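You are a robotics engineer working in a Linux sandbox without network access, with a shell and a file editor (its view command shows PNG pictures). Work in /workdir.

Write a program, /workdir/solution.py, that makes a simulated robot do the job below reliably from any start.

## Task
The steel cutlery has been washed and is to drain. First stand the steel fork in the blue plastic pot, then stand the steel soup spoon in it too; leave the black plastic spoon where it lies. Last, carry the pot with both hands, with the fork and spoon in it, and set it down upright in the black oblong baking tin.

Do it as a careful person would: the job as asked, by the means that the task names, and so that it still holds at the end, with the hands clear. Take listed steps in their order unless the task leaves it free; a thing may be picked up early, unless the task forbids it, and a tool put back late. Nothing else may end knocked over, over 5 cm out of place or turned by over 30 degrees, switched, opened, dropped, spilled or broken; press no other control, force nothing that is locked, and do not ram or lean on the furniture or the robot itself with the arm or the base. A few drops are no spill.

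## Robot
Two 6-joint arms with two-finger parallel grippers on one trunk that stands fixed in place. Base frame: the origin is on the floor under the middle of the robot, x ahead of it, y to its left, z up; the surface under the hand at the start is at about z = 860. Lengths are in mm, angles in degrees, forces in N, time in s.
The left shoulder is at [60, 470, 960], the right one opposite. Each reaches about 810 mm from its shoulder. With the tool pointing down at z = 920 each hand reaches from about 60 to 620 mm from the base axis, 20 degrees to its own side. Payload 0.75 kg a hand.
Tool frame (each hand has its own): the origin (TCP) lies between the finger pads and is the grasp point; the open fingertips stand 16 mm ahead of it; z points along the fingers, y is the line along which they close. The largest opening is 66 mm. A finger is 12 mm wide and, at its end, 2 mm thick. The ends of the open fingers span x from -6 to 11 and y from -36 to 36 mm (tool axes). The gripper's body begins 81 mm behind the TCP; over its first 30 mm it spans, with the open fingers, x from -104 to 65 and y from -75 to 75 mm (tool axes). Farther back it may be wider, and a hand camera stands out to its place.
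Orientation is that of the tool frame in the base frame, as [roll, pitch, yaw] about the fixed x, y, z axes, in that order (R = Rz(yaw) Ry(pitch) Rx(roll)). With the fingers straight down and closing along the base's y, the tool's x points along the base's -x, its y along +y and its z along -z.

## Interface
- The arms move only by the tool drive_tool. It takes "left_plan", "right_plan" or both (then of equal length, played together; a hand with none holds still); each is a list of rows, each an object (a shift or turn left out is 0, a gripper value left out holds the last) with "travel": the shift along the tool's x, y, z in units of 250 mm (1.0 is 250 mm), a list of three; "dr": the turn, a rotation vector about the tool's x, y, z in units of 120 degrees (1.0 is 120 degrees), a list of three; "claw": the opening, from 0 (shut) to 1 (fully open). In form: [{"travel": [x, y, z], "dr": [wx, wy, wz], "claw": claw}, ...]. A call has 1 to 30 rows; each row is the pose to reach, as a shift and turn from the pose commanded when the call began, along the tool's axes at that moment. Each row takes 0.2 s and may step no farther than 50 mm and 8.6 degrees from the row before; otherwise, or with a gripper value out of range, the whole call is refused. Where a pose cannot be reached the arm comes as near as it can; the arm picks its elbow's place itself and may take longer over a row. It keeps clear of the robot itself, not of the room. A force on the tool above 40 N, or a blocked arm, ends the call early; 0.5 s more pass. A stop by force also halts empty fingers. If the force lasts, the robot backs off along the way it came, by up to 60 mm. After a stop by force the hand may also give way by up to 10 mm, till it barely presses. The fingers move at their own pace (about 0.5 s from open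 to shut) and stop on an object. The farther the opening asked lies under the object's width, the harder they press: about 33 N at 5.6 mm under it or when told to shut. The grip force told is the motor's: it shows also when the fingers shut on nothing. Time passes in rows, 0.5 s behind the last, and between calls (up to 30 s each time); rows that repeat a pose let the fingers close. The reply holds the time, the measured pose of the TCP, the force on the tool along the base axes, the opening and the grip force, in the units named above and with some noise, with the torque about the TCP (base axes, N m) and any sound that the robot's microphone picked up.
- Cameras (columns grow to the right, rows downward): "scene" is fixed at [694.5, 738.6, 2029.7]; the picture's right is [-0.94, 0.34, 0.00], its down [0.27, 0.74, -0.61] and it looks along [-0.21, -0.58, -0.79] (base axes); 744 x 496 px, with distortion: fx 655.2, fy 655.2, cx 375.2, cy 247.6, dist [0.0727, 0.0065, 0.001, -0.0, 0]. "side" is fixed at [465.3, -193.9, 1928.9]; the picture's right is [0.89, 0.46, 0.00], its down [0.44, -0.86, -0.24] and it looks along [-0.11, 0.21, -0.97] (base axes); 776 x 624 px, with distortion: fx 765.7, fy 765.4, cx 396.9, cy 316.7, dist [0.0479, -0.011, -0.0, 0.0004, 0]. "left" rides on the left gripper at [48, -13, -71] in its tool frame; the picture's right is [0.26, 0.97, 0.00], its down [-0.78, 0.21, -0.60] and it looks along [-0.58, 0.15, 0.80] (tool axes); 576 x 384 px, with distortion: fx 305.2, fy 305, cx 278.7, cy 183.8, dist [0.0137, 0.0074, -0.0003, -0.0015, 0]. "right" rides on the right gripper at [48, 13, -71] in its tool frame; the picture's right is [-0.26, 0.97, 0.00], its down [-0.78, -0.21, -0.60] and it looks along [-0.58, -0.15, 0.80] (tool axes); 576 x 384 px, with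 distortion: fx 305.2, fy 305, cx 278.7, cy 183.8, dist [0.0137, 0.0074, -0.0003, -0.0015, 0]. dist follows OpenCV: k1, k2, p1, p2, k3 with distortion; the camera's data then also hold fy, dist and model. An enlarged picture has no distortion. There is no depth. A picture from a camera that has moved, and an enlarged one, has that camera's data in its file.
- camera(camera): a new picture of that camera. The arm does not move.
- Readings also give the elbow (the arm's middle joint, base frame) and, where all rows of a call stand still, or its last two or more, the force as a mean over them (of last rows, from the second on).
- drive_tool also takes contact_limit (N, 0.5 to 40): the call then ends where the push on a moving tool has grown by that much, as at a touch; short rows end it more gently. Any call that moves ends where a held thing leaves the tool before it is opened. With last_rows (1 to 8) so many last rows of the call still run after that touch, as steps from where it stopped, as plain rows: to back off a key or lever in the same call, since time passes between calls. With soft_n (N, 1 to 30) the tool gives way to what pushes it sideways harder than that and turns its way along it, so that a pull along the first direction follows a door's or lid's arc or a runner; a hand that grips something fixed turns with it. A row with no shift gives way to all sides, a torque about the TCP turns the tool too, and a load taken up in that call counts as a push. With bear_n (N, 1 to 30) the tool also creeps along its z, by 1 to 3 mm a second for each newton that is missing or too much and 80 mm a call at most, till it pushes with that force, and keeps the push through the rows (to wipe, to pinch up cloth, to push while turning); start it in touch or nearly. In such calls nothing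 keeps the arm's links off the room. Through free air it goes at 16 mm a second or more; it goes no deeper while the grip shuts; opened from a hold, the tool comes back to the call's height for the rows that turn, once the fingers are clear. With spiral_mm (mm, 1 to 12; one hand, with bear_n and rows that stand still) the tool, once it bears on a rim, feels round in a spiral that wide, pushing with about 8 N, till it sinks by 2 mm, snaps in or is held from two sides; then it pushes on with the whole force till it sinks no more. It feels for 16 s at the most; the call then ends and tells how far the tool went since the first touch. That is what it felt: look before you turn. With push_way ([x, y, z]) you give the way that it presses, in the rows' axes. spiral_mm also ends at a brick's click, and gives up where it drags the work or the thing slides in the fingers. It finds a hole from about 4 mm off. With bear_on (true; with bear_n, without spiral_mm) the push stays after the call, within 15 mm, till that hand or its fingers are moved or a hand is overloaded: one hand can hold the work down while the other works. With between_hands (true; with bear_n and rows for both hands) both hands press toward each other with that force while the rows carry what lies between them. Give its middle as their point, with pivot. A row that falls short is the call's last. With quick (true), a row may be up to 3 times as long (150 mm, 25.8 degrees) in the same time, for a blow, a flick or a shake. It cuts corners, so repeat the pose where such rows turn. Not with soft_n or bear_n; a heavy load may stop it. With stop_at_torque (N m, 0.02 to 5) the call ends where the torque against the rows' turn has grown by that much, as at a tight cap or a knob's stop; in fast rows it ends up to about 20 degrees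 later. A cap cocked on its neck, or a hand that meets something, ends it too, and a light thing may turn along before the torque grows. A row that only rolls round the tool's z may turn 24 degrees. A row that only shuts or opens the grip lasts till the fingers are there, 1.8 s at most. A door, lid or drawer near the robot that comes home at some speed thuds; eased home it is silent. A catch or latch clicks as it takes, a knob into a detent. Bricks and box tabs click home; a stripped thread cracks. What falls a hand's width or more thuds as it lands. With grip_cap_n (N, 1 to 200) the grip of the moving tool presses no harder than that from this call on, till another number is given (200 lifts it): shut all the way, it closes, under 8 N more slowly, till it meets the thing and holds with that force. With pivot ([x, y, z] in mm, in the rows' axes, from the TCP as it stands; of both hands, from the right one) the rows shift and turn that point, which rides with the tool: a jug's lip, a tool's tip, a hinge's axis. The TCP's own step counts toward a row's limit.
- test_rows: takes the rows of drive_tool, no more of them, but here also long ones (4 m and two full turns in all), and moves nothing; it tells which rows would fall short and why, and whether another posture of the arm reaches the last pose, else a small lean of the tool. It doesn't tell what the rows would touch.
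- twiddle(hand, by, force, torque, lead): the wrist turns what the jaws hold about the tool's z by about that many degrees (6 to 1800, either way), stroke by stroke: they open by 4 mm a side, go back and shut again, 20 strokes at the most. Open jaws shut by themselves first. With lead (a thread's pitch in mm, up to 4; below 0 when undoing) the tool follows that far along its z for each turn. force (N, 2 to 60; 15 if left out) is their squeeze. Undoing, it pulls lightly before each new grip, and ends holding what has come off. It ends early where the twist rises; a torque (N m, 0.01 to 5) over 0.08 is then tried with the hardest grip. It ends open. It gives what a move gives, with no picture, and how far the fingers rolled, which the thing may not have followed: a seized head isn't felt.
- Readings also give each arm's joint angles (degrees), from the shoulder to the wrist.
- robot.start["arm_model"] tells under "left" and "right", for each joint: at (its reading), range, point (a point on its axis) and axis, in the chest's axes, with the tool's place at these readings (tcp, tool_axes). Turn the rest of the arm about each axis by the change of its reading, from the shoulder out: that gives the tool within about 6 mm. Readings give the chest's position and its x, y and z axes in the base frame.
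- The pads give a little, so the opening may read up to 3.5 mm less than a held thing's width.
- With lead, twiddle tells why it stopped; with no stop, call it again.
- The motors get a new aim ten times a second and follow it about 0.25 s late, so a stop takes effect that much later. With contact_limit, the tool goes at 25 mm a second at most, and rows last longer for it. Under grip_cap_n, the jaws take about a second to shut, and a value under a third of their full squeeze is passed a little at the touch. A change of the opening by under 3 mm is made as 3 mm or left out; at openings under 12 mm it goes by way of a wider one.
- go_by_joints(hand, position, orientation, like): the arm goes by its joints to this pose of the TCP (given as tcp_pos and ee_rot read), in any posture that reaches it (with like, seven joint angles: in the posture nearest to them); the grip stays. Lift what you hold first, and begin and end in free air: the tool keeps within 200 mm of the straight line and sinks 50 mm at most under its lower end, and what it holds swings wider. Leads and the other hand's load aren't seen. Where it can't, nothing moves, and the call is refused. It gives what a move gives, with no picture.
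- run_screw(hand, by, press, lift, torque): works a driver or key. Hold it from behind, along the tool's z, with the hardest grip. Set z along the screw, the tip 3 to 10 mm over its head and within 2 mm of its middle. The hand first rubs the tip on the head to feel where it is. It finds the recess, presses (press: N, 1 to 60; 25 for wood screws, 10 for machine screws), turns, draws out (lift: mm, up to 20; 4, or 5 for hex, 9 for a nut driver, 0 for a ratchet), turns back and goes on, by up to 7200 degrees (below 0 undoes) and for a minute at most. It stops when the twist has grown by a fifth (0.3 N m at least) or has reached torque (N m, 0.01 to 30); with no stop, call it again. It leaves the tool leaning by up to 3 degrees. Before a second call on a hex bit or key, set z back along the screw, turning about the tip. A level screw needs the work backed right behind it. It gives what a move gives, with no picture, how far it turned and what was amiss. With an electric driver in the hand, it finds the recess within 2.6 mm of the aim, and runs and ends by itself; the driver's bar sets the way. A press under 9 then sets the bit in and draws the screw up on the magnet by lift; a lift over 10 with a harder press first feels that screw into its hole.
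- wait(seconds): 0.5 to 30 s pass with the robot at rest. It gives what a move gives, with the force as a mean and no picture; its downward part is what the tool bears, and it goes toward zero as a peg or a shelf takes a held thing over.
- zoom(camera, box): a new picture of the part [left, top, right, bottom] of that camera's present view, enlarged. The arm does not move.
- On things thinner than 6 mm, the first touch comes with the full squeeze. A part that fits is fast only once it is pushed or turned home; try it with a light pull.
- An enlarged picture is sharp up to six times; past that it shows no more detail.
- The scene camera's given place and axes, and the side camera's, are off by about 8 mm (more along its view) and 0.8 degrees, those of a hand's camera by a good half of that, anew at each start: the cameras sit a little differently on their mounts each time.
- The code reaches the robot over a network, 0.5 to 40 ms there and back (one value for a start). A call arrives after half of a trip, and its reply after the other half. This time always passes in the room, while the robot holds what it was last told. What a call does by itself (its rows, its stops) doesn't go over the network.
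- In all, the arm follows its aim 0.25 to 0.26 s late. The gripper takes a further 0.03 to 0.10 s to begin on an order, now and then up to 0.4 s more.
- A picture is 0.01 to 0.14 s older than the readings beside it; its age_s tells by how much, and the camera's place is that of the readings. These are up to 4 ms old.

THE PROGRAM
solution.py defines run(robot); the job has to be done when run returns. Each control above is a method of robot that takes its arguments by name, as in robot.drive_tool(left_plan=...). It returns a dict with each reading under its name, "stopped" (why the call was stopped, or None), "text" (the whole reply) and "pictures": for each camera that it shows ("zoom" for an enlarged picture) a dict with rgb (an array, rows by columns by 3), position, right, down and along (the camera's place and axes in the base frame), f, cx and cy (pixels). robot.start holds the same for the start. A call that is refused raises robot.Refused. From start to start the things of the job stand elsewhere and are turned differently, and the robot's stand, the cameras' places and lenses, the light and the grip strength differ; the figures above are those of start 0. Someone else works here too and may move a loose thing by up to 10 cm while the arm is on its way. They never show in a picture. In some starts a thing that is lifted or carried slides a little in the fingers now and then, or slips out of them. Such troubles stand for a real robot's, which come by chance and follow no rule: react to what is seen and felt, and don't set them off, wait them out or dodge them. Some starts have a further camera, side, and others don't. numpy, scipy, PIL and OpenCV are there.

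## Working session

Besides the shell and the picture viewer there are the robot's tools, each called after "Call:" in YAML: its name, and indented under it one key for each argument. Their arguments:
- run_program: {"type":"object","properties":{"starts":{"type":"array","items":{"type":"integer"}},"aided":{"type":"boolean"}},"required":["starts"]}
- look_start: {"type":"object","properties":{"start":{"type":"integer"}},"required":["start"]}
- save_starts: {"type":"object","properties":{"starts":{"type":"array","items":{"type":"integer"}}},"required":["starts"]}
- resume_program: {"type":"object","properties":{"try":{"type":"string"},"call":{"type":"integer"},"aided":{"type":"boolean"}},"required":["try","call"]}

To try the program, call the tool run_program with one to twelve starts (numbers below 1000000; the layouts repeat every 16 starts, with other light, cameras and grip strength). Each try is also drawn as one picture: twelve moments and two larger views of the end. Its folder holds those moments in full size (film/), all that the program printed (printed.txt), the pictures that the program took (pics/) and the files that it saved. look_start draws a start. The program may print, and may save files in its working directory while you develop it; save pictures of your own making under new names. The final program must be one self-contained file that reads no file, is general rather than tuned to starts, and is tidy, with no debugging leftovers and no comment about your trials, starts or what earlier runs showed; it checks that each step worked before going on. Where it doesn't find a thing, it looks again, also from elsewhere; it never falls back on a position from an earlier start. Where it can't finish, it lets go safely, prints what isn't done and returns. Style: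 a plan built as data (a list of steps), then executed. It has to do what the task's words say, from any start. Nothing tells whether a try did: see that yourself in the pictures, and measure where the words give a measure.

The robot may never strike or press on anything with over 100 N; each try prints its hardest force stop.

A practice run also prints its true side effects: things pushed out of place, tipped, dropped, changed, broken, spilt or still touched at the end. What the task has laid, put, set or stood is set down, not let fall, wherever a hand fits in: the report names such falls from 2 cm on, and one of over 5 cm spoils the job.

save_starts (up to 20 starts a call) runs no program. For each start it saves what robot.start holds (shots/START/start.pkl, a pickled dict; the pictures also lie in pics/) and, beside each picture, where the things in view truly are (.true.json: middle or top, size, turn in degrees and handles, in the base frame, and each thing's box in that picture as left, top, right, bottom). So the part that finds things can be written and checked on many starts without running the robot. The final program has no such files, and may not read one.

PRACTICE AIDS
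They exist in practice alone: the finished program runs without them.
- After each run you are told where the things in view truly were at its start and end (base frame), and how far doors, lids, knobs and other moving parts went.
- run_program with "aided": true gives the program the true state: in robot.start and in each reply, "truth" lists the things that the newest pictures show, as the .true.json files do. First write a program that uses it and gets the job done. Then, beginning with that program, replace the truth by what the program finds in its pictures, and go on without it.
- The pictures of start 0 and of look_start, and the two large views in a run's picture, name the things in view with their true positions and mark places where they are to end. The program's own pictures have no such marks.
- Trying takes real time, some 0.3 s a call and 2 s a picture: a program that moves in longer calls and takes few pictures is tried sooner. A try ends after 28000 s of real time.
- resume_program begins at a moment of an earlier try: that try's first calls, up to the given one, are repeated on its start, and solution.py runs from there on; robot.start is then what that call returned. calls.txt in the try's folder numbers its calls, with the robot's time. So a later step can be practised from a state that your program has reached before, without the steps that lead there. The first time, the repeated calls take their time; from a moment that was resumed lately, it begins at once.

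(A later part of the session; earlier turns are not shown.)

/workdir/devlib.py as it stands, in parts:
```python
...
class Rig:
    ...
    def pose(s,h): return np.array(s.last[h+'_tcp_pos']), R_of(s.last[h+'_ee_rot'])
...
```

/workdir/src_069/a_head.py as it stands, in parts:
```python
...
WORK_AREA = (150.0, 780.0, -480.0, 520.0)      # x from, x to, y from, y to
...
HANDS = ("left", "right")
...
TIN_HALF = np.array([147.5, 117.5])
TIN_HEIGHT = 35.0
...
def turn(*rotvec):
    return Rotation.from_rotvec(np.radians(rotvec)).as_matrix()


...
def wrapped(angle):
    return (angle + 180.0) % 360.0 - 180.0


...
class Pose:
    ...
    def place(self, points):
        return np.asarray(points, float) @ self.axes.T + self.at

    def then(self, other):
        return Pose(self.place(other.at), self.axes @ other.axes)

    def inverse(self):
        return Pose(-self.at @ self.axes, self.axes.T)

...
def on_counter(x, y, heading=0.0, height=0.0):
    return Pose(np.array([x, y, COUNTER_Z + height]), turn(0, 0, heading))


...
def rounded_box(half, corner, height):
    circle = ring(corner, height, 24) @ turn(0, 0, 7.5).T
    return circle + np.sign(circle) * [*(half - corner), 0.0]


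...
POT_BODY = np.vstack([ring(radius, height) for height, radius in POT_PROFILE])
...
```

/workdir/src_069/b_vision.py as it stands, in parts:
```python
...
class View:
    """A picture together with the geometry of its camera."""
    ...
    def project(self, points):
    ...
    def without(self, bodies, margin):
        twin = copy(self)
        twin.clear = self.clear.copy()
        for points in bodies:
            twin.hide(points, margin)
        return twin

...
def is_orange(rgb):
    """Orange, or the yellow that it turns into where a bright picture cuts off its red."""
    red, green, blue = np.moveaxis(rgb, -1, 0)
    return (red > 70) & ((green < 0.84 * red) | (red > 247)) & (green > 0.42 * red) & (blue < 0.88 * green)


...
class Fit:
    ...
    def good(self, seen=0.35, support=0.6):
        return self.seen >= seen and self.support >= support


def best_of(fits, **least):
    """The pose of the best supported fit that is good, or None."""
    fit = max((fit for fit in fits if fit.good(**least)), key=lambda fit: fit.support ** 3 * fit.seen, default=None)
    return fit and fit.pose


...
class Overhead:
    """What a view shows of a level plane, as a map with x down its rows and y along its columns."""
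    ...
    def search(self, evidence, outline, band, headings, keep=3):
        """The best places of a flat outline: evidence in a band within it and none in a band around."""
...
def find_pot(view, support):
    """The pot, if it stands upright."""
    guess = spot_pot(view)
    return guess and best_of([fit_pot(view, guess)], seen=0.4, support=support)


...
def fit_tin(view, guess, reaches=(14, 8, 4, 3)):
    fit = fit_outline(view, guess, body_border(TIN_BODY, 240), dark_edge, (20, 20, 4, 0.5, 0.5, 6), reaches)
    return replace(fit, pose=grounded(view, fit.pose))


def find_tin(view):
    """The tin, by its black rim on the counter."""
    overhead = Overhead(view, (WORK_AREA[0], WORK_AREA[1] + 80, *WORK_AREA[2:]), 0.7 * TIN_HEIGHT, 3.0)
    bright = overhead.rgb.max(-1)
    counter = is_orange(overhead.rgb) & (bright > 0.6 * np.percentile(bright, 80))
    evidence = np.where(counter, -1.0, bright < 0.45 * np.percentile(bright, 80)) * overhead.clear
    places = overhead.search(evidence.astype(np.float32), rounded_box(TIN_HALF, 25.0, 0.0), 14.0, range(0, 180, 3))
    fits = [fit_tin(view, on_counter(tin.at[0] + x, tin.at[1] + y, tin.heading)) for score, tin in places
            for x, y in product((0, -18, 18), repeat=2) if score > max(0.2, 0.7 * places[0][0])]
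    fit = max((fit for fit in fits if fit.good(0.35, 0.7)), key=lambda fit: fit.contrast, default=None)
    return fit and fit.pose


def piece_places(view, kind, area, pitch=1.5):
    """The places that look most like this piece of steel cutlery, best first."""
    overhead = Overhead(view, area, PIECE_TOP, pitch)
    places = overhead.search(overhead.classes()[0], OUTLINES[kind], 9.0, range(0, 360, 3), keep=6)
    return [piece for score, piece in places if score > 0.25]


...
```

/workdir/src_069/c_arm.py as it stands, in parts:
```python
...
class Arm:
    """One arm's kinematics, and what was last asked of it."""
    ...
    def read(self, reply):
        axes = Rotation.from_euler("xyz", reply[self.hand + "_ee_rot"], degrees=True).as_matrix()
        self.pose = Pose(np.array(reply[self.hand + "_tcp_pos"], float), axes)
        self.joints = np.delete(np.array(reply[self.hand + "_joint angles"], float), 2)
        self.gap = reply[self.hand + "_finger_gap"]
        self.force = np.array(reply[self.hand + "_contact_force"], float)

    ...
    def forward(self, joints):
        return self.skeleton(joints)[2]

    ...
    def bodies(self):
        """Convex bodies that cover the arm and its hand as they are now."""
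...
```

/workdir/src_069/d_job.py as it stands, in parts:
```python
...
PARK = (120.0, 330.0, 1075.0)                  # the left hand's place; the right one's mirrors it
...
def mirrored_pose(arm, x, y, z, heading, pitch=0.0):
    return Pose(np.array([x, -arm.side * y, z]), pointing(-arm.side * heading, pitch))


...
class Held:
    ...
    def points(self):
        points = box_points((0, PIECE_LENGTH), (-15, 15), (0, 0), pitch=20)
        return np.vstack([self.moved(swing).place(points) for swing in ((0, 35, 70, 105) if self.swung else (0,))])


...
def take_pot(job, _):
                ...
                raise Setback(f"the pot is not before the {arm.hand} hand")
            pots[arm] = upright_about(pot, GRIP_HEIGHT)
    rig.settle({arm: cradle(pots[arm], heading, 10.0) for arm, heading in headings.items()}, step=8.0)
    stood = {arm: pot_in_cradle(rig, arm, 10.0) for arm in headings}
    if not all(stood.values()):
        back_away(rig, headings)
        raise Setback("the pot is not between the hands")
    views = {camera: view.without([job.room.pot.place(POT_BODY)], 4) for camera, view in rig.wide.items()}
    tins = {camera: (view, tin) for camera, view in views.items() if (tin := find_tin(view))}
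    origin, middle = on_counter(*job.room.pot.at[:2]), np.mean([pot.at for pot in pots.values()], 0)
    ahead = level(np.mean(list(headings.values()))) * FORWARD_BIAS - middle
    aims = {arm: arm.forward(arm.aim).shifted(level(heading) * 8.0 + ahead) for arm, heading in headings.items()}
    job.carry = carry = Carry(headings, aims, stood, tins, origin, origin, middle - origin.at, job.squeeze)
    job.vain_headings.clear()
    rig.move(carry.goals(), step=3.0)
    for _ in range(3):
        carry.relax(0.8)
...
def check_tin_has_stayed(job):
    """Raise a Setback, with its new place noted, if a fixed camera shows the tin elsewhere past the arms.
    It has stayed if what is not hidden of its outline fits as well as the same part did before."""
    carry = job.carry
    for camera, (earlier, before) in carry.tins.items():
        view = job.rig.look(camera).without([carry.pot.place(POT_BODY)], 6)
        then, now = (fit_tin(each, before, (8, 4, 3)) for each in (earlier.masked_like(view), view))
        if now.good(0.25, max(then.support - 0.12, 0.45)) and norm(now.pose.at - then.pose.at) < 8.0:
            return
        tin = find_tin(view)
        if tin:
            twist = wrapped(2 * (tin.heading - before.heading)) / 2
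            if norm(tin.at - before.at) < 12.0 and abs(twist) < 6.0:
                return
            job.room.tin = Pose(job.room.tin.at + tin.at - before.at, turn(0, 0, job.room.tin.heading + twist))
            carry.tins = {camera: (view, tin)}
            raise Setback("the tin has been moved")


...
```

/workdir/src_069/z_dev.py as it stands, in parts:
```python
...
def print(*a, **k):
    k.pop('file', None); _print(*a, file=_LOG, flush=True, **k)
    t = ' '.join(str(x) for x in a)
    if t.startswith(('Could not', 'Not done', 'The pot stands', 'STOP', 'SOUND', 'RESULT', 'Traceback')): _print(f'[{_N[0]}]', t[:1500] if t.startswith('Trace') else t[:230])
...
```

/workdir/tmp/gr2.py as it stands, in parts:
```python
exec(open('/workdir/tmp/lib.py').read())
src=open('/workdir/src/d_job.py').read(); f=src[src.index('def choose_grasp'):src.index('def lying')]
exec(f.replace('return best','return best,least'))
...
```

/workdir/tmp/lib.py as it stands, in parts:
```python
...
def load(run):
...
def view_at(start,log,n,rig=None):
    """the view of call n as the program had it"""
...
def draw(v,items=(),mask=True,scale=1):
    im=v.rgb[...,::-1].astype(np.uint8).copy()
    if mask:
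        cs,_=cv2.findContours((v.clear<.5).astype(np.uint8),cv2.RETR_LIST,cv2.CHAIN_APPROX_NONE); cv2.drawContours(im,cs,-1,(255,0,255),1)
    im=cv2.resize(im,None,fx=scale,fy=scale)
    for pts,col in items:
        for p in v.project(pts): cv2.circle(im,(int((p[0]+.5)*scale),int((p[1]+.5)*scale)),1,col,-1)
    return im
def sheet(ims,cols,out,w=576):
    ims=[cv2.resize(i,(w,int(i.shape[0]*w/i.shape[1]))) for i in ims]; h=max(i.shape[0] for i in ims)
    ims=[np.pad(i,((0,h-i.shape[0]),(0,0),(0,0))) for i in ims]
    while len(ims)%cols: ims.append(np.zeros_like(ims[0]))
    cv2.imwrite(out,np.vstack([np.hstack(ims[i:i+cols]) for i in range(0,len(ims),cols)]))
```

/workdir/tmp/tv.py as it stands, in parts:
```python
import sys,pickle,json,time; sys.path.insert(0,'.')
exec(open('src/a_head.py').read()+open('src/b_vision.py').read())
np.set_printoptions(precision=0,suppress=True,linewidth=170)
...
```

```bash
cd /workdir && cp tmp/final_069.py solution.py; cat src/z_dev.py | head -90; grep -n -E "survey  |find_tin|tin has|choose_spot|choose_headings|sight_carried" runs/070_start88014/trace.txt | cut -c1-220
```

```text
# ================================================================ DEV ONLY
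import pickle as _pickle, traceback as _tb, sys as _sys
np.set_printoptions(precision=1, suppress=True, linewidth=200)
_real_run = run
_N = [0]
_LOG = open('trace.txt', 'w')
_print = print
def print(*a, **k):
    k.pop('file', None); _print(*a, file=_LOG, flush=True, **k)
    t = ' '.join(str(x) for x in a)
    if t.startswith(('Could not', 'Not done', 'The pot stands', 'STOP', 'SOUND', 'RESULT', 'Traceback')): _print(f'[{_N[0]}]', t[:1500] if t.startswith('Trace') else t[:230])
def _fmt(v):
    if isinstance(v, Pose): return f"<{v.at} h{v.heading:.0f} t{v.tilt:.1f}>"
    if isinstance(v, Fit): return f"Fit({_fmt(v.pose)} seen {v.seen:.2f} sup {v.support:.2f})"
    if isinstance(v, Grasp): return f"Grasp({v.arm.hand} s{v.along} a{v.pitch})"
    if isinstance(v, Arm): return v.hand
    if isinstance(v, dict): return '{' + ', '.join(f"{_fmt(k)}: {_fmt(x)}" for k, x in v.items()) + '}'
    if isinstance(v, (tuple, list)): return '(' + ', '.join(_fmt(x) for x in v) + ')'
    if isinstance(v, float): return f"{v:.2f}"
    return str(v)[:60]
def _trace(name):
    f = globals()[name]
    def g(*a, **k):
        if name == 'best_of': a = (list(a[0]),) + a[1:]
        r = f(*a, **k)
        extra = ''
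        if name == 'best_of':
            extra = _sys._getframe(1).f_code.co_name + ' ' + ' '.join(f"{x.seen:.2f}/{x.support:.2f}" for x in a[0])
        print(f"   [{_N[0]}] {name} {extra} {[x for x in a if isinstance(x, str)]} -> {_fmt(r)}")
        return r
    globals()[name] = g
for _n in ('best_of', 'recognise', 'survey', 'choose_grasp', 'choose_headings', 'pot_mismatch', 'pot_lookout', 'pot_by_rim', 'find_pot', 'new_over_rim'): _trace(_n)
_send = Rig.send
def _send2(self, rows, *a):
    try: _send(self, rows, *a)
    finally:
        f = _sys._getframe(2)
        names = []
        while f and f.f_code.co_name != 'attempt': names.append(f.f_code.co_name); f = f.f_back
        for arm in rows[0]:
            r = self.robot.last; aim = arm.forward(arm.aim)
            print(f"[{_N[0]}] t={r['time']} {'<'.join(names[:3])} {arm.hand[0]} n={len(rows)} p={arm.pose.at} d={arm.pose.at - aim.at} dR={turn_of(arm.pose.axes @ aim.axes.T)} F={r[arm.hand + '_contact_force']} gap={arm.gap} g={r[arm.hand + '_gripper_force']}" + (' ' + str(r.get('sound')) if r.get('sound') else ''))
Rig.send = _send2
_steady = steady_pot
def steady_pot(job):
    c = job.carry; before = {a: p.at.copy() for a, p in c.aims.items()}
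    _steady(job)
    print(f"   [{_N[0]}] steady meant={c.pot.at} h{c.pot.heading:.0f} force {c.above:.1f} slid {c.slid:.1f} lean {np.degrees(c.lean[:2])} trims", [(p.at - before[a]) @ c.pot.axes.T for a, p in c.aims.items()])
_sight = sight_carried_pot
def sight_carried_pot(job):
    b = job.carry.pot.at; _sight(job); print(f"   [{_N[0]}] sighted miss", job.carry.pot.at - b, 'local', job.room.tin.inverse().place(job.carry.pot.at))
_attempt = attempt
def attempt(job, says, act, *a):
    print('==', says); _attempt(job, says, act, *a)
class _Proxy:
    def __init__(s, robot): s.r = robot; s.start = robot.start; s.Refused = robot.Refused; s.log = []; s.last = robot.start; s.truth = {}
    def __getattr__(s, name):
        def call(**k):
            _N[0] += 1
            try: r = getattr(s.r, name)(**k)
            except s.Refused as e:
                s.log.append((name, k, str(e))); raise
            s.log.append((name, k, r)); s.last = r
            if r.get('stopped'): print('STOP', r['text'][:400].replace('\n', ' | '))
            if 'heard' in r['text'] or 'sound' in r['text']: print('SOUND', [l for l in r['text'].split('\n') if 'heard' in l or 'sound' in l])
            if name in ('camera', 'zoom'):
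                for t in r.get('truth') or []:
                    if t['name'] not in ('fork', 'soup spoon', 'salad spoon', 'cutlery pot', 'pie tin'): continue
                    v = (t.get('centre'), t.get('yaw'), t.get('tilt'))
                    if s.truth.get(t['name']) != v:
                        s.truth[t['name']] = v; print(f"      TRUTH [{_N[0]}] {t['name']} {v} {t.get('foot_top_z')}")
            return r
        return call
def run(robot):
    p = _Proxy(robot)
    try: _real_run(p)
    except Exception: print(_tb.format_exc())
    if getattr(robot, 'replay', False) is not True:
        import io
        def slim(r):
            if not isinstance(r, dict) or not r.get('pictures'): return r
            return {**r, 'pictures': {c: {**q, 'rgb': cv2.imencode('.png', np.asarray(q['rgb']))[1] if False else None} for c, q in r['pictures'].items()}}
        _pickle.dump((slim(p.start), [(n, k, slim(r)) for n, k, r in p.log]), open('log.pkl', 'wb'))
21:   [14] survey  [] -> {pot: <[367.1  64.3 860. ] h-0 t0.0>, tin: <[574.1  47.4 860. ] h14 t0.0>, fork: <[347.4 222.3 865.1] h-153 t0.0>}
104:   [88] survey  [] -> {pot: <[367.2  64.4 860. ] h-0 t0.0>, tin: <[574.2  47.4 860. ] h14 t0.0>}
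110:   [91] survey  [] -> {pot: <[367.2  64.4 860. ] h-0 t0.0>, tin: <[574.9  46.9 860. ] h14 t0.0>, spoon: <[ 270.1 -188.1  865. ] h66 t0.0>}
201:   [170] survey  [] -> {pot: <[367.4  63.7 860. ] h-0 t0.0>, tin: <[575.   46.9 860. ] h14 t0.0>}
206:   [172] survey  [] -> {pot: <[367.4  63.7 860. ] h-0 t0.0>, tin: <[575.   46.9 860. ] h14 t0.0>}
207:   [172] choose_headings  [] -> {left: -90, right: 80}
356:Could not set the pot down in the tin: the tin has been moved.
456:   [284] survey  [] -> {pot: <[522.5   9.7 860.1] h0 t0.0>, tin: <[574.2  52.5 860. ] h105 t0.0>}
```

```bash
cd /workdir && sed -n 345,372p runs/070_start88014/trace.txt | cut -c1-200; cat > tmp/tin1.py <<'E'
exec(open('/workdir/tmp/lib.py').read())
start,log=load('070_start88014')
def fixed_view(start,log,n):
    v,rig=view_at(start,log,n)
    return v.without([b for a in rig.arms.values() for b in a.bodies()],6)
ims=[]
ns=[n for n,x in enumerate(log) if x and x[0]=='camera' and x[1]['camera']=='scene']; print(ns)
for n in (171,234):
    v=fixed_view(start,log,n); pot=find_pot(v,.55)
    if pot: v=v.without([pot.place(POT_BODY)],2)
    overhead = Overhead(v, (WORK_AREA[0], WORK_AREA[1] + 80, *WORK_AREA[2:]), 0.7 * TIN_HEIGHT, 3.0)
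    bright = overhead.rgb.max(-1)
    counter = is_orange(overhead.rgb) & (bright > 0.6 * np.percentile(bright, 80))
    evidence = np.where(counter, -1.0, bright < 0.45 * np.percentile(bright, 80)) * overhead.clear
    places = overhead.search(evidence.astype(np.float32), rounded_box(TIN_HALF, 25.0, 0.0), 14.0, range(0, 180, 3))
    print(n,[(round(s,2),p.at[:2],round(p.heading)) for s,p in places])
    t=find_tin(v)
    for g in (t,on_counter(590,75,105),on_counter(575,50,14)):
        f=fit_tin(v,g); print('  ',f.pose.at,round(f.pose.heading),'seen %.2f sup %.2f con %.2f'%(f.seen,f.support,f.contrast))
        ims.append(draw(v,[(f.pose.place(f.points[f.edges>0]),(0,255,0)),(f.pose.place(f.points[(f.edges==0)&f.clear]),(0,0,255))],scale=3)[450:1100,250:1150])
sheet(ims,3,'tmp/chk.png',w=640)
E
python3 tmp/tin1.py
```

```text
   [230] best_of pot_in_cradle 0.46/0.87 0.46/0.87 [] -> <[492.3  25.8 900.1] h80 t3.5>
   [230] steady meant=[511.3  40.7 915. ] h0 force -0.4 slid 0.0 lean [2.2 1.5] trims [array([-0. ,  0.2,  0.6]), array([ 1.1,  0.2, -0.2])]
[231] t=276.1 move<shift_pot<move_pot l n=5 p=[ 542.1   75.5 1011. ] d=[-2.1 -1.5 -2.7] dR=[ 0.4 -0.  -0.2] F=[-19.8, 16.1, -0.1] gap=66.0 g=1.2
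[231] t=276.1 move<shift_pot<move_pot r n=5 p=[514.1 -22.4 987.2] d=[ 0.5 -1.3 -4.3] dR=[-0.7  0.1 -0.3] F=[-17.5, -18.4, 0.2] gap=66.0 g=0.1
      TRUTH [232] fork ([550.0, 23.0, 988.0], -173.0, 54) [909.0, 1066.0]
      TRUTH [232] cutlery pot ([529.0, 19.0, 965.0], -81.0, 3) [904.0, 1026.0]
      TRUTH [232] soup spoon ([556.0, 9.0, 994.0], -156.0, 66) [906.0, 1082.0]
   [232] best_of pot_in_cradle 0.47/0.88 0.47/0.87 [] -> <[537.8  15.6 924. ] h-90 t8.1>
      TRUTH [233] cutlery pot ([530.0, 19.0, 965.0], -81.0, 3) [904.0, 1026.0]
   [233] best_of pot_in_cradle 0.46/0.86 0.46/0.85 [] -> <[519.4  21.5 900.2] h80 t3.2>
   [233] steady meant=[535.3  36.9 915. ] h0 force -0.1 slid 0.0 lean [1.8 1.8] trims [array([-0.9,  0.4,  0.6]), array([ 0.6,  0.5, -0.5])]
Could not set the pot down in the tin: the tin has been moved.
== set the pot down in the tin
[235] t=278.6 move<shift_pot<move_pot l n=4 p=[ 542.1   76.8 1003.1] d=[-1.2 -0.6 -3.7] dR=[ 0.5  0.  -0.2] F=[5.2, 7.7, 3.9] gap=66.0 g=0.9
[235] t=278.6 move<shift_pot<move_pot r n=4 p=[514.1 -20.8 981. ] d=[-0.1 -0.2 -2.6] dR=[-0.6 -0.   0.1] F=[0.8, -8.1, 4.8] gap=66.0 g=0.3
      TRUTH [236] fork ([550.0, 24.0, 981.0], -171.0, 53) [902.0, 1059.0]
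      TRUTH [236] cutlery pot ([529.0, 19.0, 958.0], -81.0, 4) [896.0, 1021.0]
      TRUTH [236] soup spoon ([556.0, 10.0, 987.0], -154.0, 65) [900.0, 1075.0]
   [236] best_of pot_in_cradle 0.47/0.91 0.47/0.92 [] -> <[537.8  15.2 917.1] h-90 t9.3>
   [237] best_of pot_in_cradle 0.46/0.83 0.46/0.81 [] -> <[518.2  20.9 893.1] h80 t4.6>
   [237] steady meant=[535.3  36.9 907.5] h0 force 0.2 slid 0.0 lean [2.1 3.2] trims [array([-0.3, -0.5,  0.8]), array([ 0.3, -0.2, -1. ])]
[238] t=280.4 move<shift_pot<move_pot l n=4 p=[542.5  76.8 997. ] d=[-0.5 -0.1 -3.1] dR=[ 0.7 -0.1 -0.1] F=[-0.8, 10.4, 3.8] gap=66.0 g=1.4
[238] t=280.4 move<shift_pot<move_pot r n=4 p=[514.5 -20.5 973.8] d=[-0.1  0.4 -1.3] dR=[-0.6 -0.1  0.1] F=[1.9, -6.0, 4.0] gap=66.0 g=0.1
      TRUTH [239] fork ([550.0, 24.0, 974.0], -172.0, 54) [895.0, 1053.0]
      TRUTH [239] cutlery pot ([530.0, 20.0, 952.0], -81.0, 4) [890.0, 1013.0]
      TRUTH [239] soup spoon ([556.0, 11.0, 981.0], -155.0, 65) [893.0, 1068.0]
   [239] best_of pot_in_cradle 0.47/0.83 0.47/0.87 [] -> <[538.4  17.6 909.6] h-90 t7.9>
   [240] best_of pot_in_cradle 0.46/0.85 0.46/0.83 [] -> <[518.8  22.3 886.2] h80 t3.9>
[6, 17, 21, 81, 89, 94, 98, 163, 171, 177, 184, 234, 241, 248, 272]
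171 [(0.26, array([588.,  39.]), 15), (0.22, array([612.,  78.]), 105), (0.17, array([543.,  27.]), 15)]
   [573.9  47.6 860. ] 14 seen 0.42 sup 0.74 con 1.42
   [578.6  78.7 860. ] 103 seen 0.33 sup 0.96 con 1.98
   [573.8  47.6 860. ] 14 seen 0.42 sup 0.74 con 1.42
234 [(0.37, array([558.,  93.]), 102), (0.28, array([582., 132.]), 15), (0.17, array([597.,  60.]), 12)]
   [583.1  80.9 860. ] 103 seen 0.56 sup 0.97 con 1.22
   [583.3  80.7 860. ] 103 seen 0.56 sup 0.97 con 1.22
   [609.   59.6 860. ] 14 seen 0.52 sup 0.40 con 0.33
```

View /workdir/tmp/chk.png

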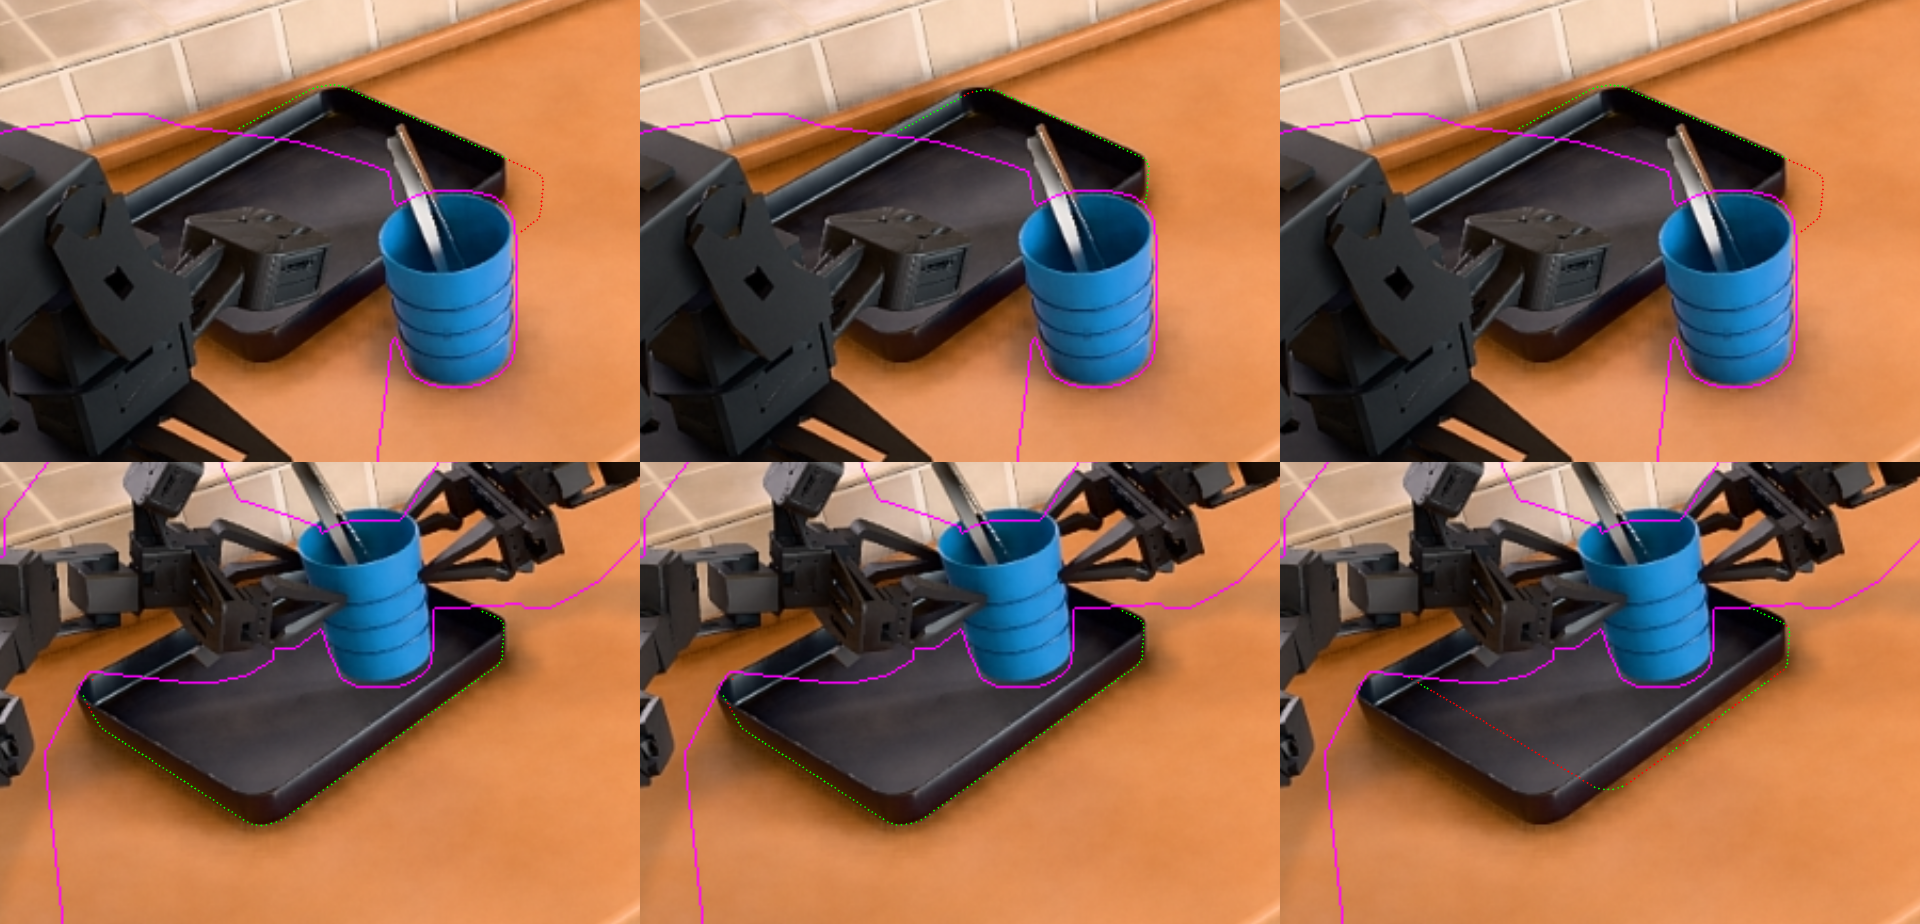

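```bash
cd /workdir && nproc && cat > tmp/tin2.py <<'E'
exec(open('/workdir/tmp/lib.py').read())
import multiprocessing as mp
cv2.setNumThreads(1)
TR={0:(631,47,99),1:(620,81,101),2:(610,13,0),3:(646,-33,78),4:(554,-65,-95),5:(571,24,-86),6:(575,-36,88),7:(596,170,-67),8:(597,175,-88),9:(594,80,-90),10:(605,119,-90),11:(636,95,-88),12:(632,204,-82),13:(603,39,86),14:(588,65,104),15:(611,-80,-95)}
start,log=pickle.load(open('runs/070_start88014/log.pkl','rb'))
arms=[Arm(h,start) for h in HANDS]
for a in arms:
    a.joints=a.inverse(mirrored_pose(a,*PARK,-67.)); a.pose=a.forward(a.joints); a.gap=66
BOD=[b for a in arms for b in a.bodies()]
def cands(view):
    overhead = Overhead(view, (WORK_AREA[0], WORK_AREA[1] + 80, *WORK_AREA[2:]), 0.7 * TIN_HEIGHT, 3.0)
    bright = overhead.rgb.max(-1)
    counter = is_orange(overhead.rgb) & (bright > 0.6 * np.percentile(bright, 80))
    evidence = np.where(counter, -1.0, bright < 0.45 * np.percentile(bright, 80)) * overhead.clear
    places = overhead.search(evidence.astype(np.float32), rounded_box(TIN_HALF, 25.0, 0.0), 14.0, range(0, 180, 3))
    return [fit_tin(view, on_counter(tin.at[0] + x, tin.at[1] + y, tin.heading)) for score, tin in places
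            for x, y in product((0, -18, 18), repeat=2) if score > max(0.2, 0.7 * places[0][0])]
def one(a):
    f,k=a
    p=json.load(open(f[:-3]+'json')); p['rgb']=cv2.imread(f)[...,::-1].copy()
    v=View(p).without(BOD,6); pot=find_pot(v,.55)
    if pot: v=v.without([pot.place(POT_BODY)],2)
    fits=cands(v)
    b=max((x for x in fits if x.good(.2,.6)),key=lambda x:x.contrast,default=None)
    turned=[fit_tin(v,b.pose.then(Pose(np.array([x,y,0.]),turn(0,0,90)))) for x,y in product((-30,30),repeat=2)] if b else []
    sl=lambda F:[(*x.pose.at[:2],x.pose.heading,x.seen,x.support,x.contrast) for x in F]
    return f,k,sl(fits),sl(turned)
if __name__=='__main__':
    jobs={}
    for d in sorted(glob.glob('runs/0[4-7]*_start*')):
        k=int(d.split('start')[1])
        for c in ('scene','side'):
            fs=sorted(glob.glob(d+f'/pics/*_{c}.png'),key=lambda f:int(os.path.basename(f).split('_')[0]))
            if len(fs)>2 and int(os.path.basename(fs[1]).split('_')[0])<13: jobs[k,c]=(fs[1],k)
    print(len(jobs)); t=time.time()
    with mp.Pool(os.cpu_count()) as P: R=P.map(one,list(jobs.values()),chunksize=4)
    pickle.dump((TR,R),open('tmp/tin2.pkl','wb')); print(time.time()-t)
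E
OMP_NUM_THREADS=1 OPENBLAS_NUM_THREADS=1 timeout 560 python3 tmp/tin2.py
```

```text
2
356
127.91127705574036
```

```bash
cd /workdir && cat > tmp/tin3.py <<'E'
import pickle,numpy as np
TR,R=pickle.load(open('/workdir/tmp/tin2.pkl','rb'))
tw=lambda a,b: abs((a-b+90)%180-90)
def ok(f,k): t=TR[k%16]; return np.hypot(f[0]-t[0],f[1]-t[1])<45 and tw(f[2],t[2])<8
rows=[]
for f,k,fits,turned in R:
    old=max((x for x in fits if x[3]>=.35 and x[4]>=.7),key=lambda x:x[5],default=None)
    al=[x for x in fits+turned if x[3]>=.2]
    b=max((x for x in al if x[4]>=.7),key=lambda x:x[5],default=None)
    r=b and max((x for x in al if tw(x[2],b[2])>45),key=lambda x:x[5],default=None)
    rows.append((f,k,old,b,r))
fm=lambda x: x and '(%.0f,%.0f,%.0f seen %.2f sup %.2f con %.2f)'%x
print('old none',sum(r[2] is None for r in rows),'old wrong',sum(r[2] is not None and not ok(r[2],r[1]) for r in rows))
for f,k,old,b,r in rows:
    if old is None or not ok(old,k) or not b or not ok(b,k) or b[3]<.6 or b[4]<.85 or (r and r[5]>.8*b[5]):
        print(f[5:].replace('/pics',''),TR[k%16],'old',old and ok(old,k),'new',b and ok(b,k),fm(b),'rival',fm(r))
E
python3 tmp/tin3.py
```

```text
old none 3 old wrong 2
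044_start11/008_side.png (636, 95, -88) old True new True (633,84,92 seen 1.00 sup 0.81 con 1.81) rival (663,114,-178 seen 0.80 sup 0.55 con 1.32)
051_start108/007_scene.png (632, 204, -82) old True new True (654,206,99 seen 0.57 sup 1.00 con 2.49) rival (688,181,-172 seen 0.52 sup 0.70 con 1.71)
053_start130/008_side.png (610, 13, 0) old True new True (602,13,-1 seen 1.00 sup 0.81 con 1.84) rival (571,-15,89 seen 1.00 sup 0.43 con 1.04)
055_start155/008_scene.png (636, 95, -88) old True new True (621,81,92 seen 0.89 sup 0.77 con 1.75) rival (651,51,3 seen 0.80 sup 0.52 con 1.31)
057_start158/007_scene.png (588, 65, 104) old True new True (580,59,104 seen 0.97 sup 0.70 con 1.23) rival (613,34,15 seen 0.71 sup 0.62 con 1.37)
057_start160/008_scene.png (631, 47, 99) old True new True (630,21,98 seen 0.65 sup 0.83 con 1.92) rival (663,-7,-172 seen 0.61 sup 0.60 con 1.48)
057_start168/007_scene.png (597, 175, -88) old None new None None rival None
058_start1003/007_scene.png (636, 95, -88) old True new True (638,93,92 seen 0.79 sup 0.80 con 1.79) rival (667,60,-178 seen 0.82 sup 0.50 con 1.24)
059_start20016/007_scene.png (631, 47, 99) old False new False (671,15,9 seen 0.56 sup 0.74 con 1.75) rival (637,40,99 seen 0.60 sup 0.76 con 1.67)
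059_start20019/007_scene.png (646, -33, 78) old None new None None rival None
060_start300019/007_scene.png (646, -33, 78) old True new True (642,-36,77 seen 0.92 sup 0.80 con 1.60) rival (666,-70,168 seen 0.86 sup 0.49 con 1.19)
067_start777008/008_scene.png (631, 47, 99) old True new True (627,67,98 seen 0.60 sup 0.93 con 2.12) rival (661,43,-171 seen 0.55 sup 0.70 con 1.69)
067_start777011/008_scene.png (646, -33, 78) old None new None None rival None
070_start88014/008_scene.png (588, 65, 104) old False new True (579,79,103 seen 0.32 sup 0.97 con 2.04) rival (616,59,-165 seen 0.40 sup 0.60 con 1.45)
```

```bash
cd /workdir && cat > tmp/tin4.py <<'E'
exec(open('/workdir/tmp/tin2.py').read().split("if __name__")[0])
ims=[]
for f,gs in (('059_start20016/pics/007_scene.png',((671,15,9),(637,40,99))),('057_start158/pics/007_scene.png',((613,34,15),(580,59,104))),('067_start777011/pics/008_scene.png',((646,-33,78),)),('057_start168/pics/007_scene.png',((597,175,-88),))):
    f='runs/'+f; print(f,os.path.exists(os.path.dirname(f)+'/000_side.png'))
    p=json.load(open(f[:-3]+'json')); p['rgb']=cv2.imread(f)[...,::-1].copy()
    v=View(p).without(BOD,6); pot=find_pot(v,.55)
    if pot: v=v.without([pot.place(POT_BODY)],2)
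    for g in gs:
        x=fit_tin(v,on_counter(*g)); print('  ',x.pose.at,round(x.pose.heading),'seen %.2f sup %.2f con %.2f'%(x.seen,x.support,x.contrast))
        im=draw(v,[(x.pose.place(x.points[x.edges>0]),(0,255,0)),(x.pose.place(x.points[(x.edges==0)&x.clear]),(0,0,255))],scale=2)
        c=(v.project(x.pose.at)*2).astype(int); ims.append(np.pad(im,((400,400),(400,400),(0,0)))[c[1]+400-230:c[1]+400+230,c[0]+400-320:c[0]+400+320])
sheet(ims,3,'tmp/chk.png',w=640)
E
python3 tmp/tin4.py
```

```text
runs/059_start20016/pics/007_scene.png True
   [671.5  14.8 860. ] 9 seen 0.56 sup 0.74 con 1.74
   [637.   40.1 860. ] 99 seen 0.60 sup 0.76 con 1.67
runs/057_start158/pics/007_scene.png True
   [612.8  34.4 860. ] 15 seen 0.72 sup 0.61 con 1.35
   [580.2  59.2 860. ] 104 seen 0.98 sup 0.70 con 1.22
runs/067_start777011/pics/008_scene.png True
   [650.2 -36.6 860. ] 79 seen 1.00 sup 0.98 con 1.57
runs/057_start168/pics/007_scene.png True
   [585.4 187.1 860. ] -88 seen 0.82 sup 0.99 con 1.83
```

View /workdir/tmp/chk.png

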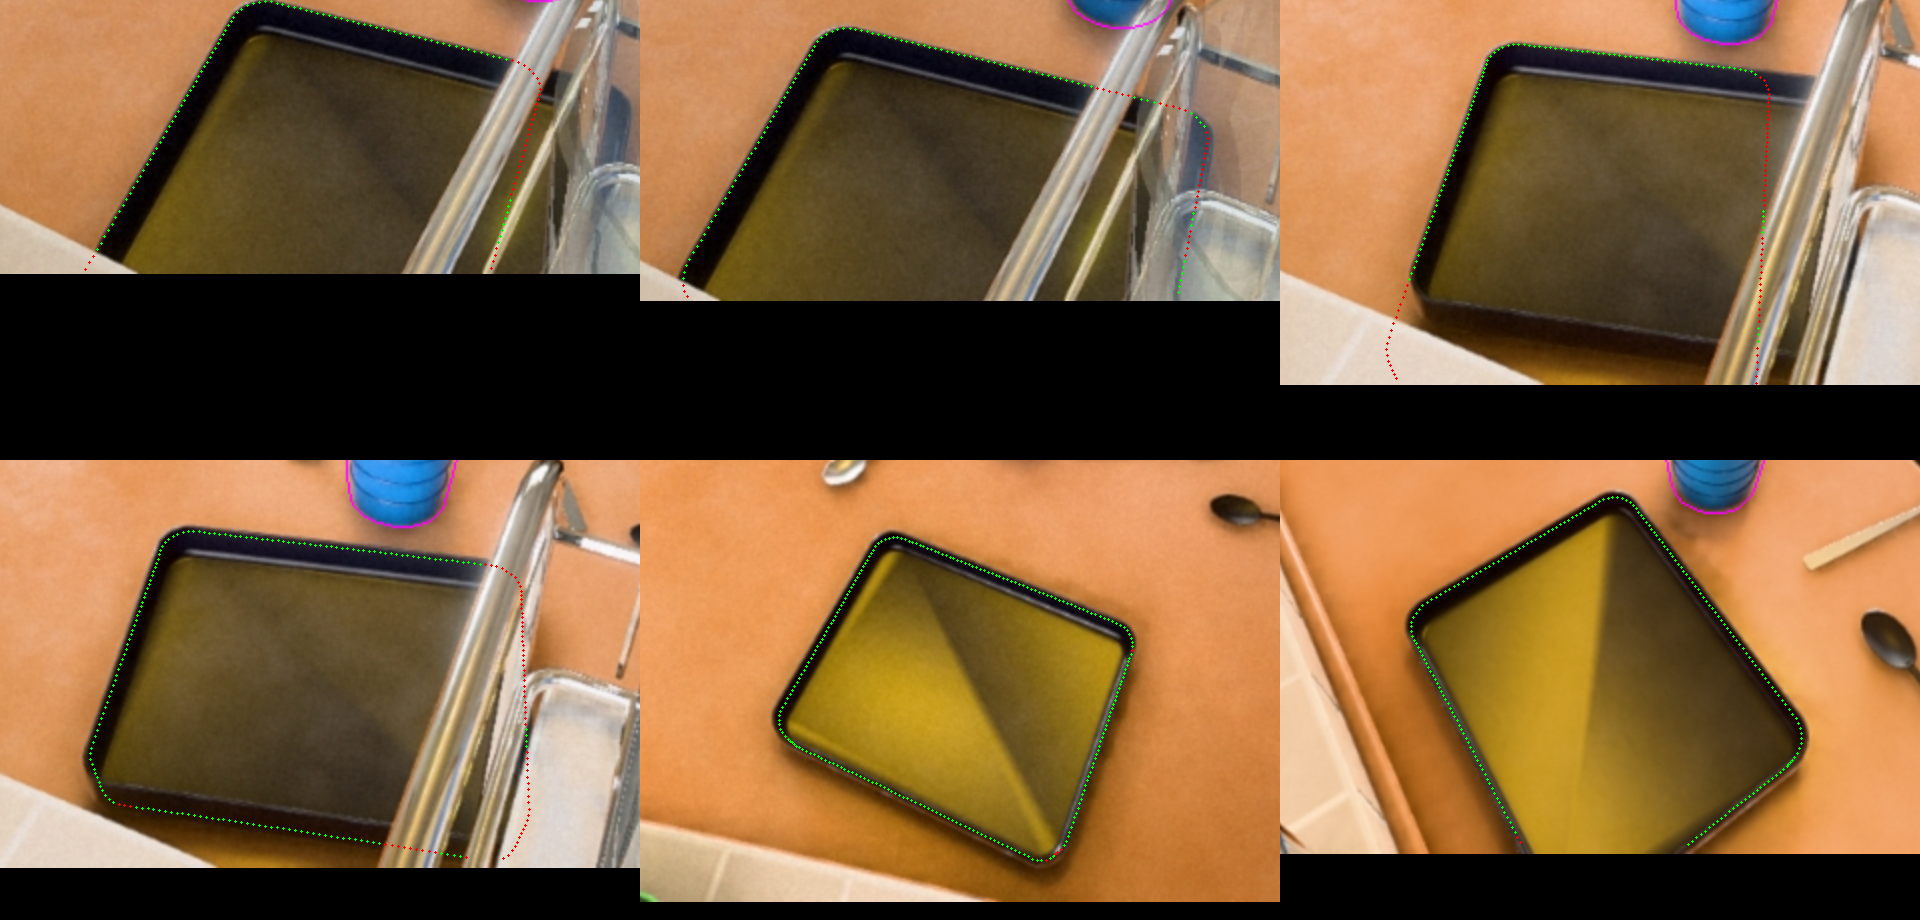

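```bash
cd /workdir && cat > tmp/tin5.py <<'E'
exec(open('/workdir/tmp/tin2.py').read().split("if __name__")[0])
for f in ('067_start777011/pics/008_scene.png','057_start168/pics/007_scene.png','059_start20019/pics/007_scene.png','069_start88003/pics/008_scene.png','070_start88014/pics/008_scene.png'):
    f='runs/'+f
    if not os.path.exists(f): f=f.replace('008','007')
    p=json.load(open(f[:-3]+'json')); p['rgb']=cv2.imread(f)[...,::-1].copy()
    view=View(p).without(BOD,6); pot=find_pot(view,.55)
    if pot: view=view.without([pot.place(POT_BODY)],2)
    overhead = Overhead(view, (WORK_AREA[0], WORK_AREA[1] + 80, *WORK_AREA[2:]), 0.7 * TIN_HEIGHT, 3.0)
    bright = overhead.rgb.max(-1)
    counter = is_orange(overhead.rgb) & (bright > 0.6 * np.percentile(bright, 80))
    evidence = np.where(counter, -1.0, bright < 0.45 * np.percentile(bright, 80)) * overhead.clear
    print(f,TR[int(f.split('start')[1].split('/')[0])%16])
    for band in (14.,9.):
        places = overhead.search(evidence.astype(np.float32), rounded_box(TIN_HALF, 25.0, 0.0), band, range(0, 180, 3))
        print('   ',band,[(round(s,2),p.at[:2],round(p.heading)) for s,p in places])
    print('   ',[(x.pose.at[:2],round(x.pose.heading),round(x.seen,2),round(x.support,2),round(float(x.contrast),2)) for x in cands(view)][:9])
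E
python3 tmp/tin5.py
```

```text
runs/067_start777011/pics/008_scene.png (646, -33, 78)
    14.0 [(0.38, array([663., -81.]), 168), (0.35, array([678.,  -3.]), 168), (0.28, array([150., 372.]), 90)]
    9.0 [(0.36, array([663., -81.]), 168), (0.32, array([678.,  -3.]), 168), (0.26, array([150., 372.]), 90)]
    [(array([669.4, -75.9]), 168, np.float64(1.0), np.float64(0.41), 1.03), (array([669.5, -76.2]), 168, np.float64(1.0), np.float64(0.41), 1.03), (array([669.4, -75.8]), 168, np.float64(1.0), np.float64(0.41), 1.03), (array([669.1, -76. ]), 168, np.float64(1.0), np.float64(0.41), 1.03), (array([668. , -82.9]), 169, np.float64(1.0), np.float64(0.21), 0.5), (array([628.9, -67.3]), 168, np.float64(1.0), np.float64(0.41), 0.64), (array([669.6, -75.9]), 168, np.float64(1.0), np.float64(0.41), 1.03), (array([669.5, -76. ]), 168, np.float64(1.0), np.float64(0.41), 1.03), (array([669.6, -75.8]), 168, np.float64(1.0), np.float64(0.41), 1.03)]
runs/057_start168/pics/007_scene.png (597, 175, -88)
    14.0 [(0.38, array([609., 147.]), 0), (0.34, array([561., 147.]), 0), (0.26, array([606., 219.]), 0)]
    9.0 [(0.37, array([609., 147.]), 0), (0.31, array([561., 147.]), 0), (0.23, array([606., 219.]), 0)]
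    [(array([613. , 154.5]), 2, np.float64(0.88), np.float64(0.46), 1.15), (array([613.1, 154.4]), 2, np.float64(0.88), np.float64(0.46), 1.14), (array([613. , 154.8]), 2, np.float64(0.88), np.float64(0.46), 1.15), (array([612.7, 154.4]), 2, np.float64(0.89), np.float64(0.46), 1.15), (array([612.9, 154. ]), 2, np.float64(0.89), np.float64(0.46), 1.14), (array([612.9, 154.7]), 2, np.float64(0.88), np.float64(0.46), 1.15), (array([613.2, 154.7]), 2, np.float64(0.88), np.float64(0.46), 1.15), (array([613.1, 154.4]), 2, np.float64(0.88), np.float64(0.46), 1.15), (array([613.2, 154.9]), 2, np.float64(0.88), np.float64(0.46), 1.15)]
runs/059_start20019/pics/007_scene.png (646, -33, 78)
    14.0 [(0.41, array([642., -51.]), 78), (0.33, array([666., -90.]), 168), (0.3, array([168., 372.]), 90)]
    9.0 [(0.39, array([642., -51.]), 78), (0.29, array([666., -90.]), 168), (0.29, array([168., 372.]), 90)]
    [(array([653. , -43.5]), 78, np.float64(0.88), np.float64(0.55), 1.07), (array([645.5, -72.3]), 78, np.float64(0.93), np.float64(0.32), 0.72), (array([652.8, -43.6]), 78, np.float64(0.88), np.float64(0.54), 1.06), (array([652.3, -43.4]), 78, np.float64(0.89), np.float64(0.54), 1.04), (array([645.4, -72. ]), 78, np.float64(0.94), np.float64(0.32), 0.72), (array([645.2, -43.1]), 78, np.float64(0.92), np.float64(0.22), 0.33), (array([653.1, -43.5]), 78, np.float64(0.88), np.float64(0.55), 1.07), (array([653.1, -43.6]), 78, np.float64(0.88), np.float64(0.55), 1.08), (array([653.2, -43.6]), 78, np.float64(0.88), np.float64(0.55), 1.07)]Traceback (most recent call last):
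  File "/workdir/tmp/tin5.py", line 5, in <module>
    p=json.load(open(f[:-3]+'json')); p['rgb']=cv2.imread(f)[...,::-1].copy()
                ~~~~^^^^^^^^^^^^^^^
FileNotFoundError: [Errno 2] No such file or directory: 'runs/069_start88003/pics/007_scene.json'
```

```bash
cd /workdir && python3 - <<'E'
p='src/b_vision.py'; s=open(p).read()
old=s[s.index('def find_tin(view):'):s.index('def piece_places(')]
new='''def clearest_tin(view, guesses):
    fits = [fit_tin(view, guess) for guess in guesses]
    return max(fits, key=lambda fit: (fit.seen > 0.25) * fit.support * fit.contrast)


def find_tin(view, heading=None):
    """The tin, by its black rim on the counter.  Where too little of it shows to tell its long side from
    its short one, only the heading that it had before can decide."""
    overhead = Overhead(view, (WORK_AREA[0], WORK_AREA[1] + 80, *WORK_AREA[2:]), 0.7 * TIN_HEIGHT, 3.0)
    bright = overhead.rgb.max(-1)
    counter = is_orange(overhead.rgb) & (bright > 0.6 * np.percentile(bright, 80))
    evidence = np.where(counter, -1.0, bright < 0.45 * np.percentile(bright, 80)) * overhead.clear
    places = overhead.search(evidence.astype(np.float32), rounded_box(TIN_HALF, 25.0, 0.0), 14.0, range(0, 180, 3))
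    if places[0][0] < 0.2:
        return None
    first = clearest_tin(view, [on_counter(tin.at[0] + x, tin.at[1] + y, tin.heading) for score, tin in places
                                for x, y in product((0, -18, 18), repeat=2) if score > 0.7 * places[0][0]])
    crosswise = clearest_tin(view, [first.pose.then(Pose(np.ptp(TIN_HALF) * np.array([x, y, 0]), turn(0, 0, 90)))
                                    for x, y in product((-1, 1), repeat=2)])
    fits = [fit for fit in (first, crosswise) if fit.support > max(first.support, crosswise.support) - 0.12]
    if len(fits) > 1:
        fits = [fit for fit in fits if heading is not None and abs(wrapped(2 * (fit.pose.heading - heading))) < 90]
    return best_of(fits, seen=0.3, support=0.7)


'''
open(p,'w').write(s.replace(old,new))
p='src/d_job.py'; s=open(p).read()
for old,new in (("        tin = find_tin(view)\n","        tin = find_tin(view, before.heading)\n"),
 ("if (tin := find_tin(view))}","if (tin := find_tin(view, job.room.tin.heading))}")):
    assert s.count(old)==1; s=s.replace(old,new)
open(p,'w').write(s)
E
awk 'length>120' src/[a-d]_*.py
cat > tmp/tin6.py <<'E'
exec(open('/workdir/tmp/tin2.py').read().split("if __name__")[0])
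def old_find(view):
    f=max((x for x in cands(view) if x.good(.35,.7)),key=lambda x:x.contrast,default=None); return f and f.pose
def one(a):
    f,k=a
    p=json.load(open(f[:-3]+'json')); p['rgb']=cv2.imread(f)[...,::-1].copy()
    v=View(p).without(BOD,6); pot=find_pot(v,.55)
    if pot: v=v.without([pot.place(POT_BODY)],2)
    t=find_tin(v); return f,k,t and (*t.at[:2],t.heading)
if __name__=='__main__':
    _,R0=pickle.load(open('tmp/tin2.pkl','rb'))
    with mp.Pool(2) as P: R=P.map(one,[r[:2] for r in R0],chunksize=4)
    tw=lambda a,b: abs((a-b+90)%180-90); n=0
    for (f,k,t),(_,_,fits,_) in zip(R,R0):
        old=max((x for x in fits if x[3]>=.35 and x[4]>=.7),key=lambda x:x[5],default=None); T=TR[k%16]
        ok=t and np.hypot(t[0]-T[0],t[1]-T[1])<45 and tw(t[2],T[2])<8
        if not ok or not old or np.hypot(t[0]-old[0],t[1]-old[1])>2.5: print(f,T,'old',old and np.round(old[:3]),'new',t and np.round(t),ok)
        n+=bool(ok)
    print(n,len(R))
E
OMP_NUM_THREADS=1 OPENBLAS_NUM_THREADS=1 timeout 560 python3 tmp/tin6.py
```

```text
runs/051_start101/pics/008_side.png (571, 24, -86) old [570.  21.  94.] new [567.  20.  94.] True
runs/051_start105/pics/007_scene.png (594, 80, -90) old [589.  96.  89.] new [589.  89.  90.] True
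runs/052_start122/pics/008_side.png (605, 119, -90) old [611. 113.  91.] new [607. 109.  90.] True
runs/053_start129/pics/007_scene.png (620, 81, 101) old [622.  93. 102.] new [618.  88. 102.] True
runs/053_start130/pics/008_side.png (610, 13, 0) old [602.  13.  -1.] new [615.  13.  -1.] True
runs/054_start139/pics/008_side.png (636, 95, -88) old [642.  90.  92.] new [640.  90.  91.] True
runs/056_start13/pics/009_scene.png (603, 39, 86) old [604.  35.  87.] new [599.  36.  86.] True
runs/057_start158/pics/007_scene.png (588, 65, 104) old [580.  59. 104.] new None None
runs/057_start168/pics/007_scene.png (597, 175, -88) old None new [585. 187.  92.] True
runs/058_start1005/pics/010_side.png (603, 39, 86) old [602.  40.  86.] new [600.  39.  86.] True
runs/058_start1010/pics/008_scene.png (610, 13, 0) old [604.  29.  -0.] new [620.  29.   0.] True
runs/058_start1012/pics/009_side.png (554, -65, -95) old [543. -65.  86.] new [540. -65.  85.] True
runs/059_start20016/pics/007_scene.png (631, 47, 99) old [671.  15.   9.] new None None
runs/059_start20019/pics/007_scene.png (646, -33, 78) old None new None None
runs/060_start300009/pics/008_scene.png (594, 80, -90) old [578.  77.  89.] new [583.  78.  89.] True
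runs/065_start4002/pics/008_scene.png (610, 13, 0) old [614.  27.  -1.] new [615.  21.  -1.] True
runs/065_start4006/pics/009_scene.png (575, -36, 88) old [553. -55.  88.] new [556. -55.  87.] True
runs/066_start4015/pics/009_scene.png (611, -80, -95) old [618. -82.  85.] new [618. -89.  85.] True
runs/066_start50029/pics/010_side.png (603, 39, 86) old [598.  38.  87.] new [595.  37.  86.] True
runs/067_start777010/pics/007_scene.png (610, 13, 0) old [608.  -5.  -0.] new [615.   4.  -0.] True
runs/067_start777011/pics/008_scene.png (646, -33, 78) old None new [ 650.  -37. -101.] True
runs/069_start88002/pics/007_scene.png (610, 13, 0) old [607.  22.   0.] new [607.  16.   0.] True
runs/070_start88014/pics/008_scene.png (588, 65, 104) old [574.  47.  14.] new [579.  79. 103.] True
353 356
```

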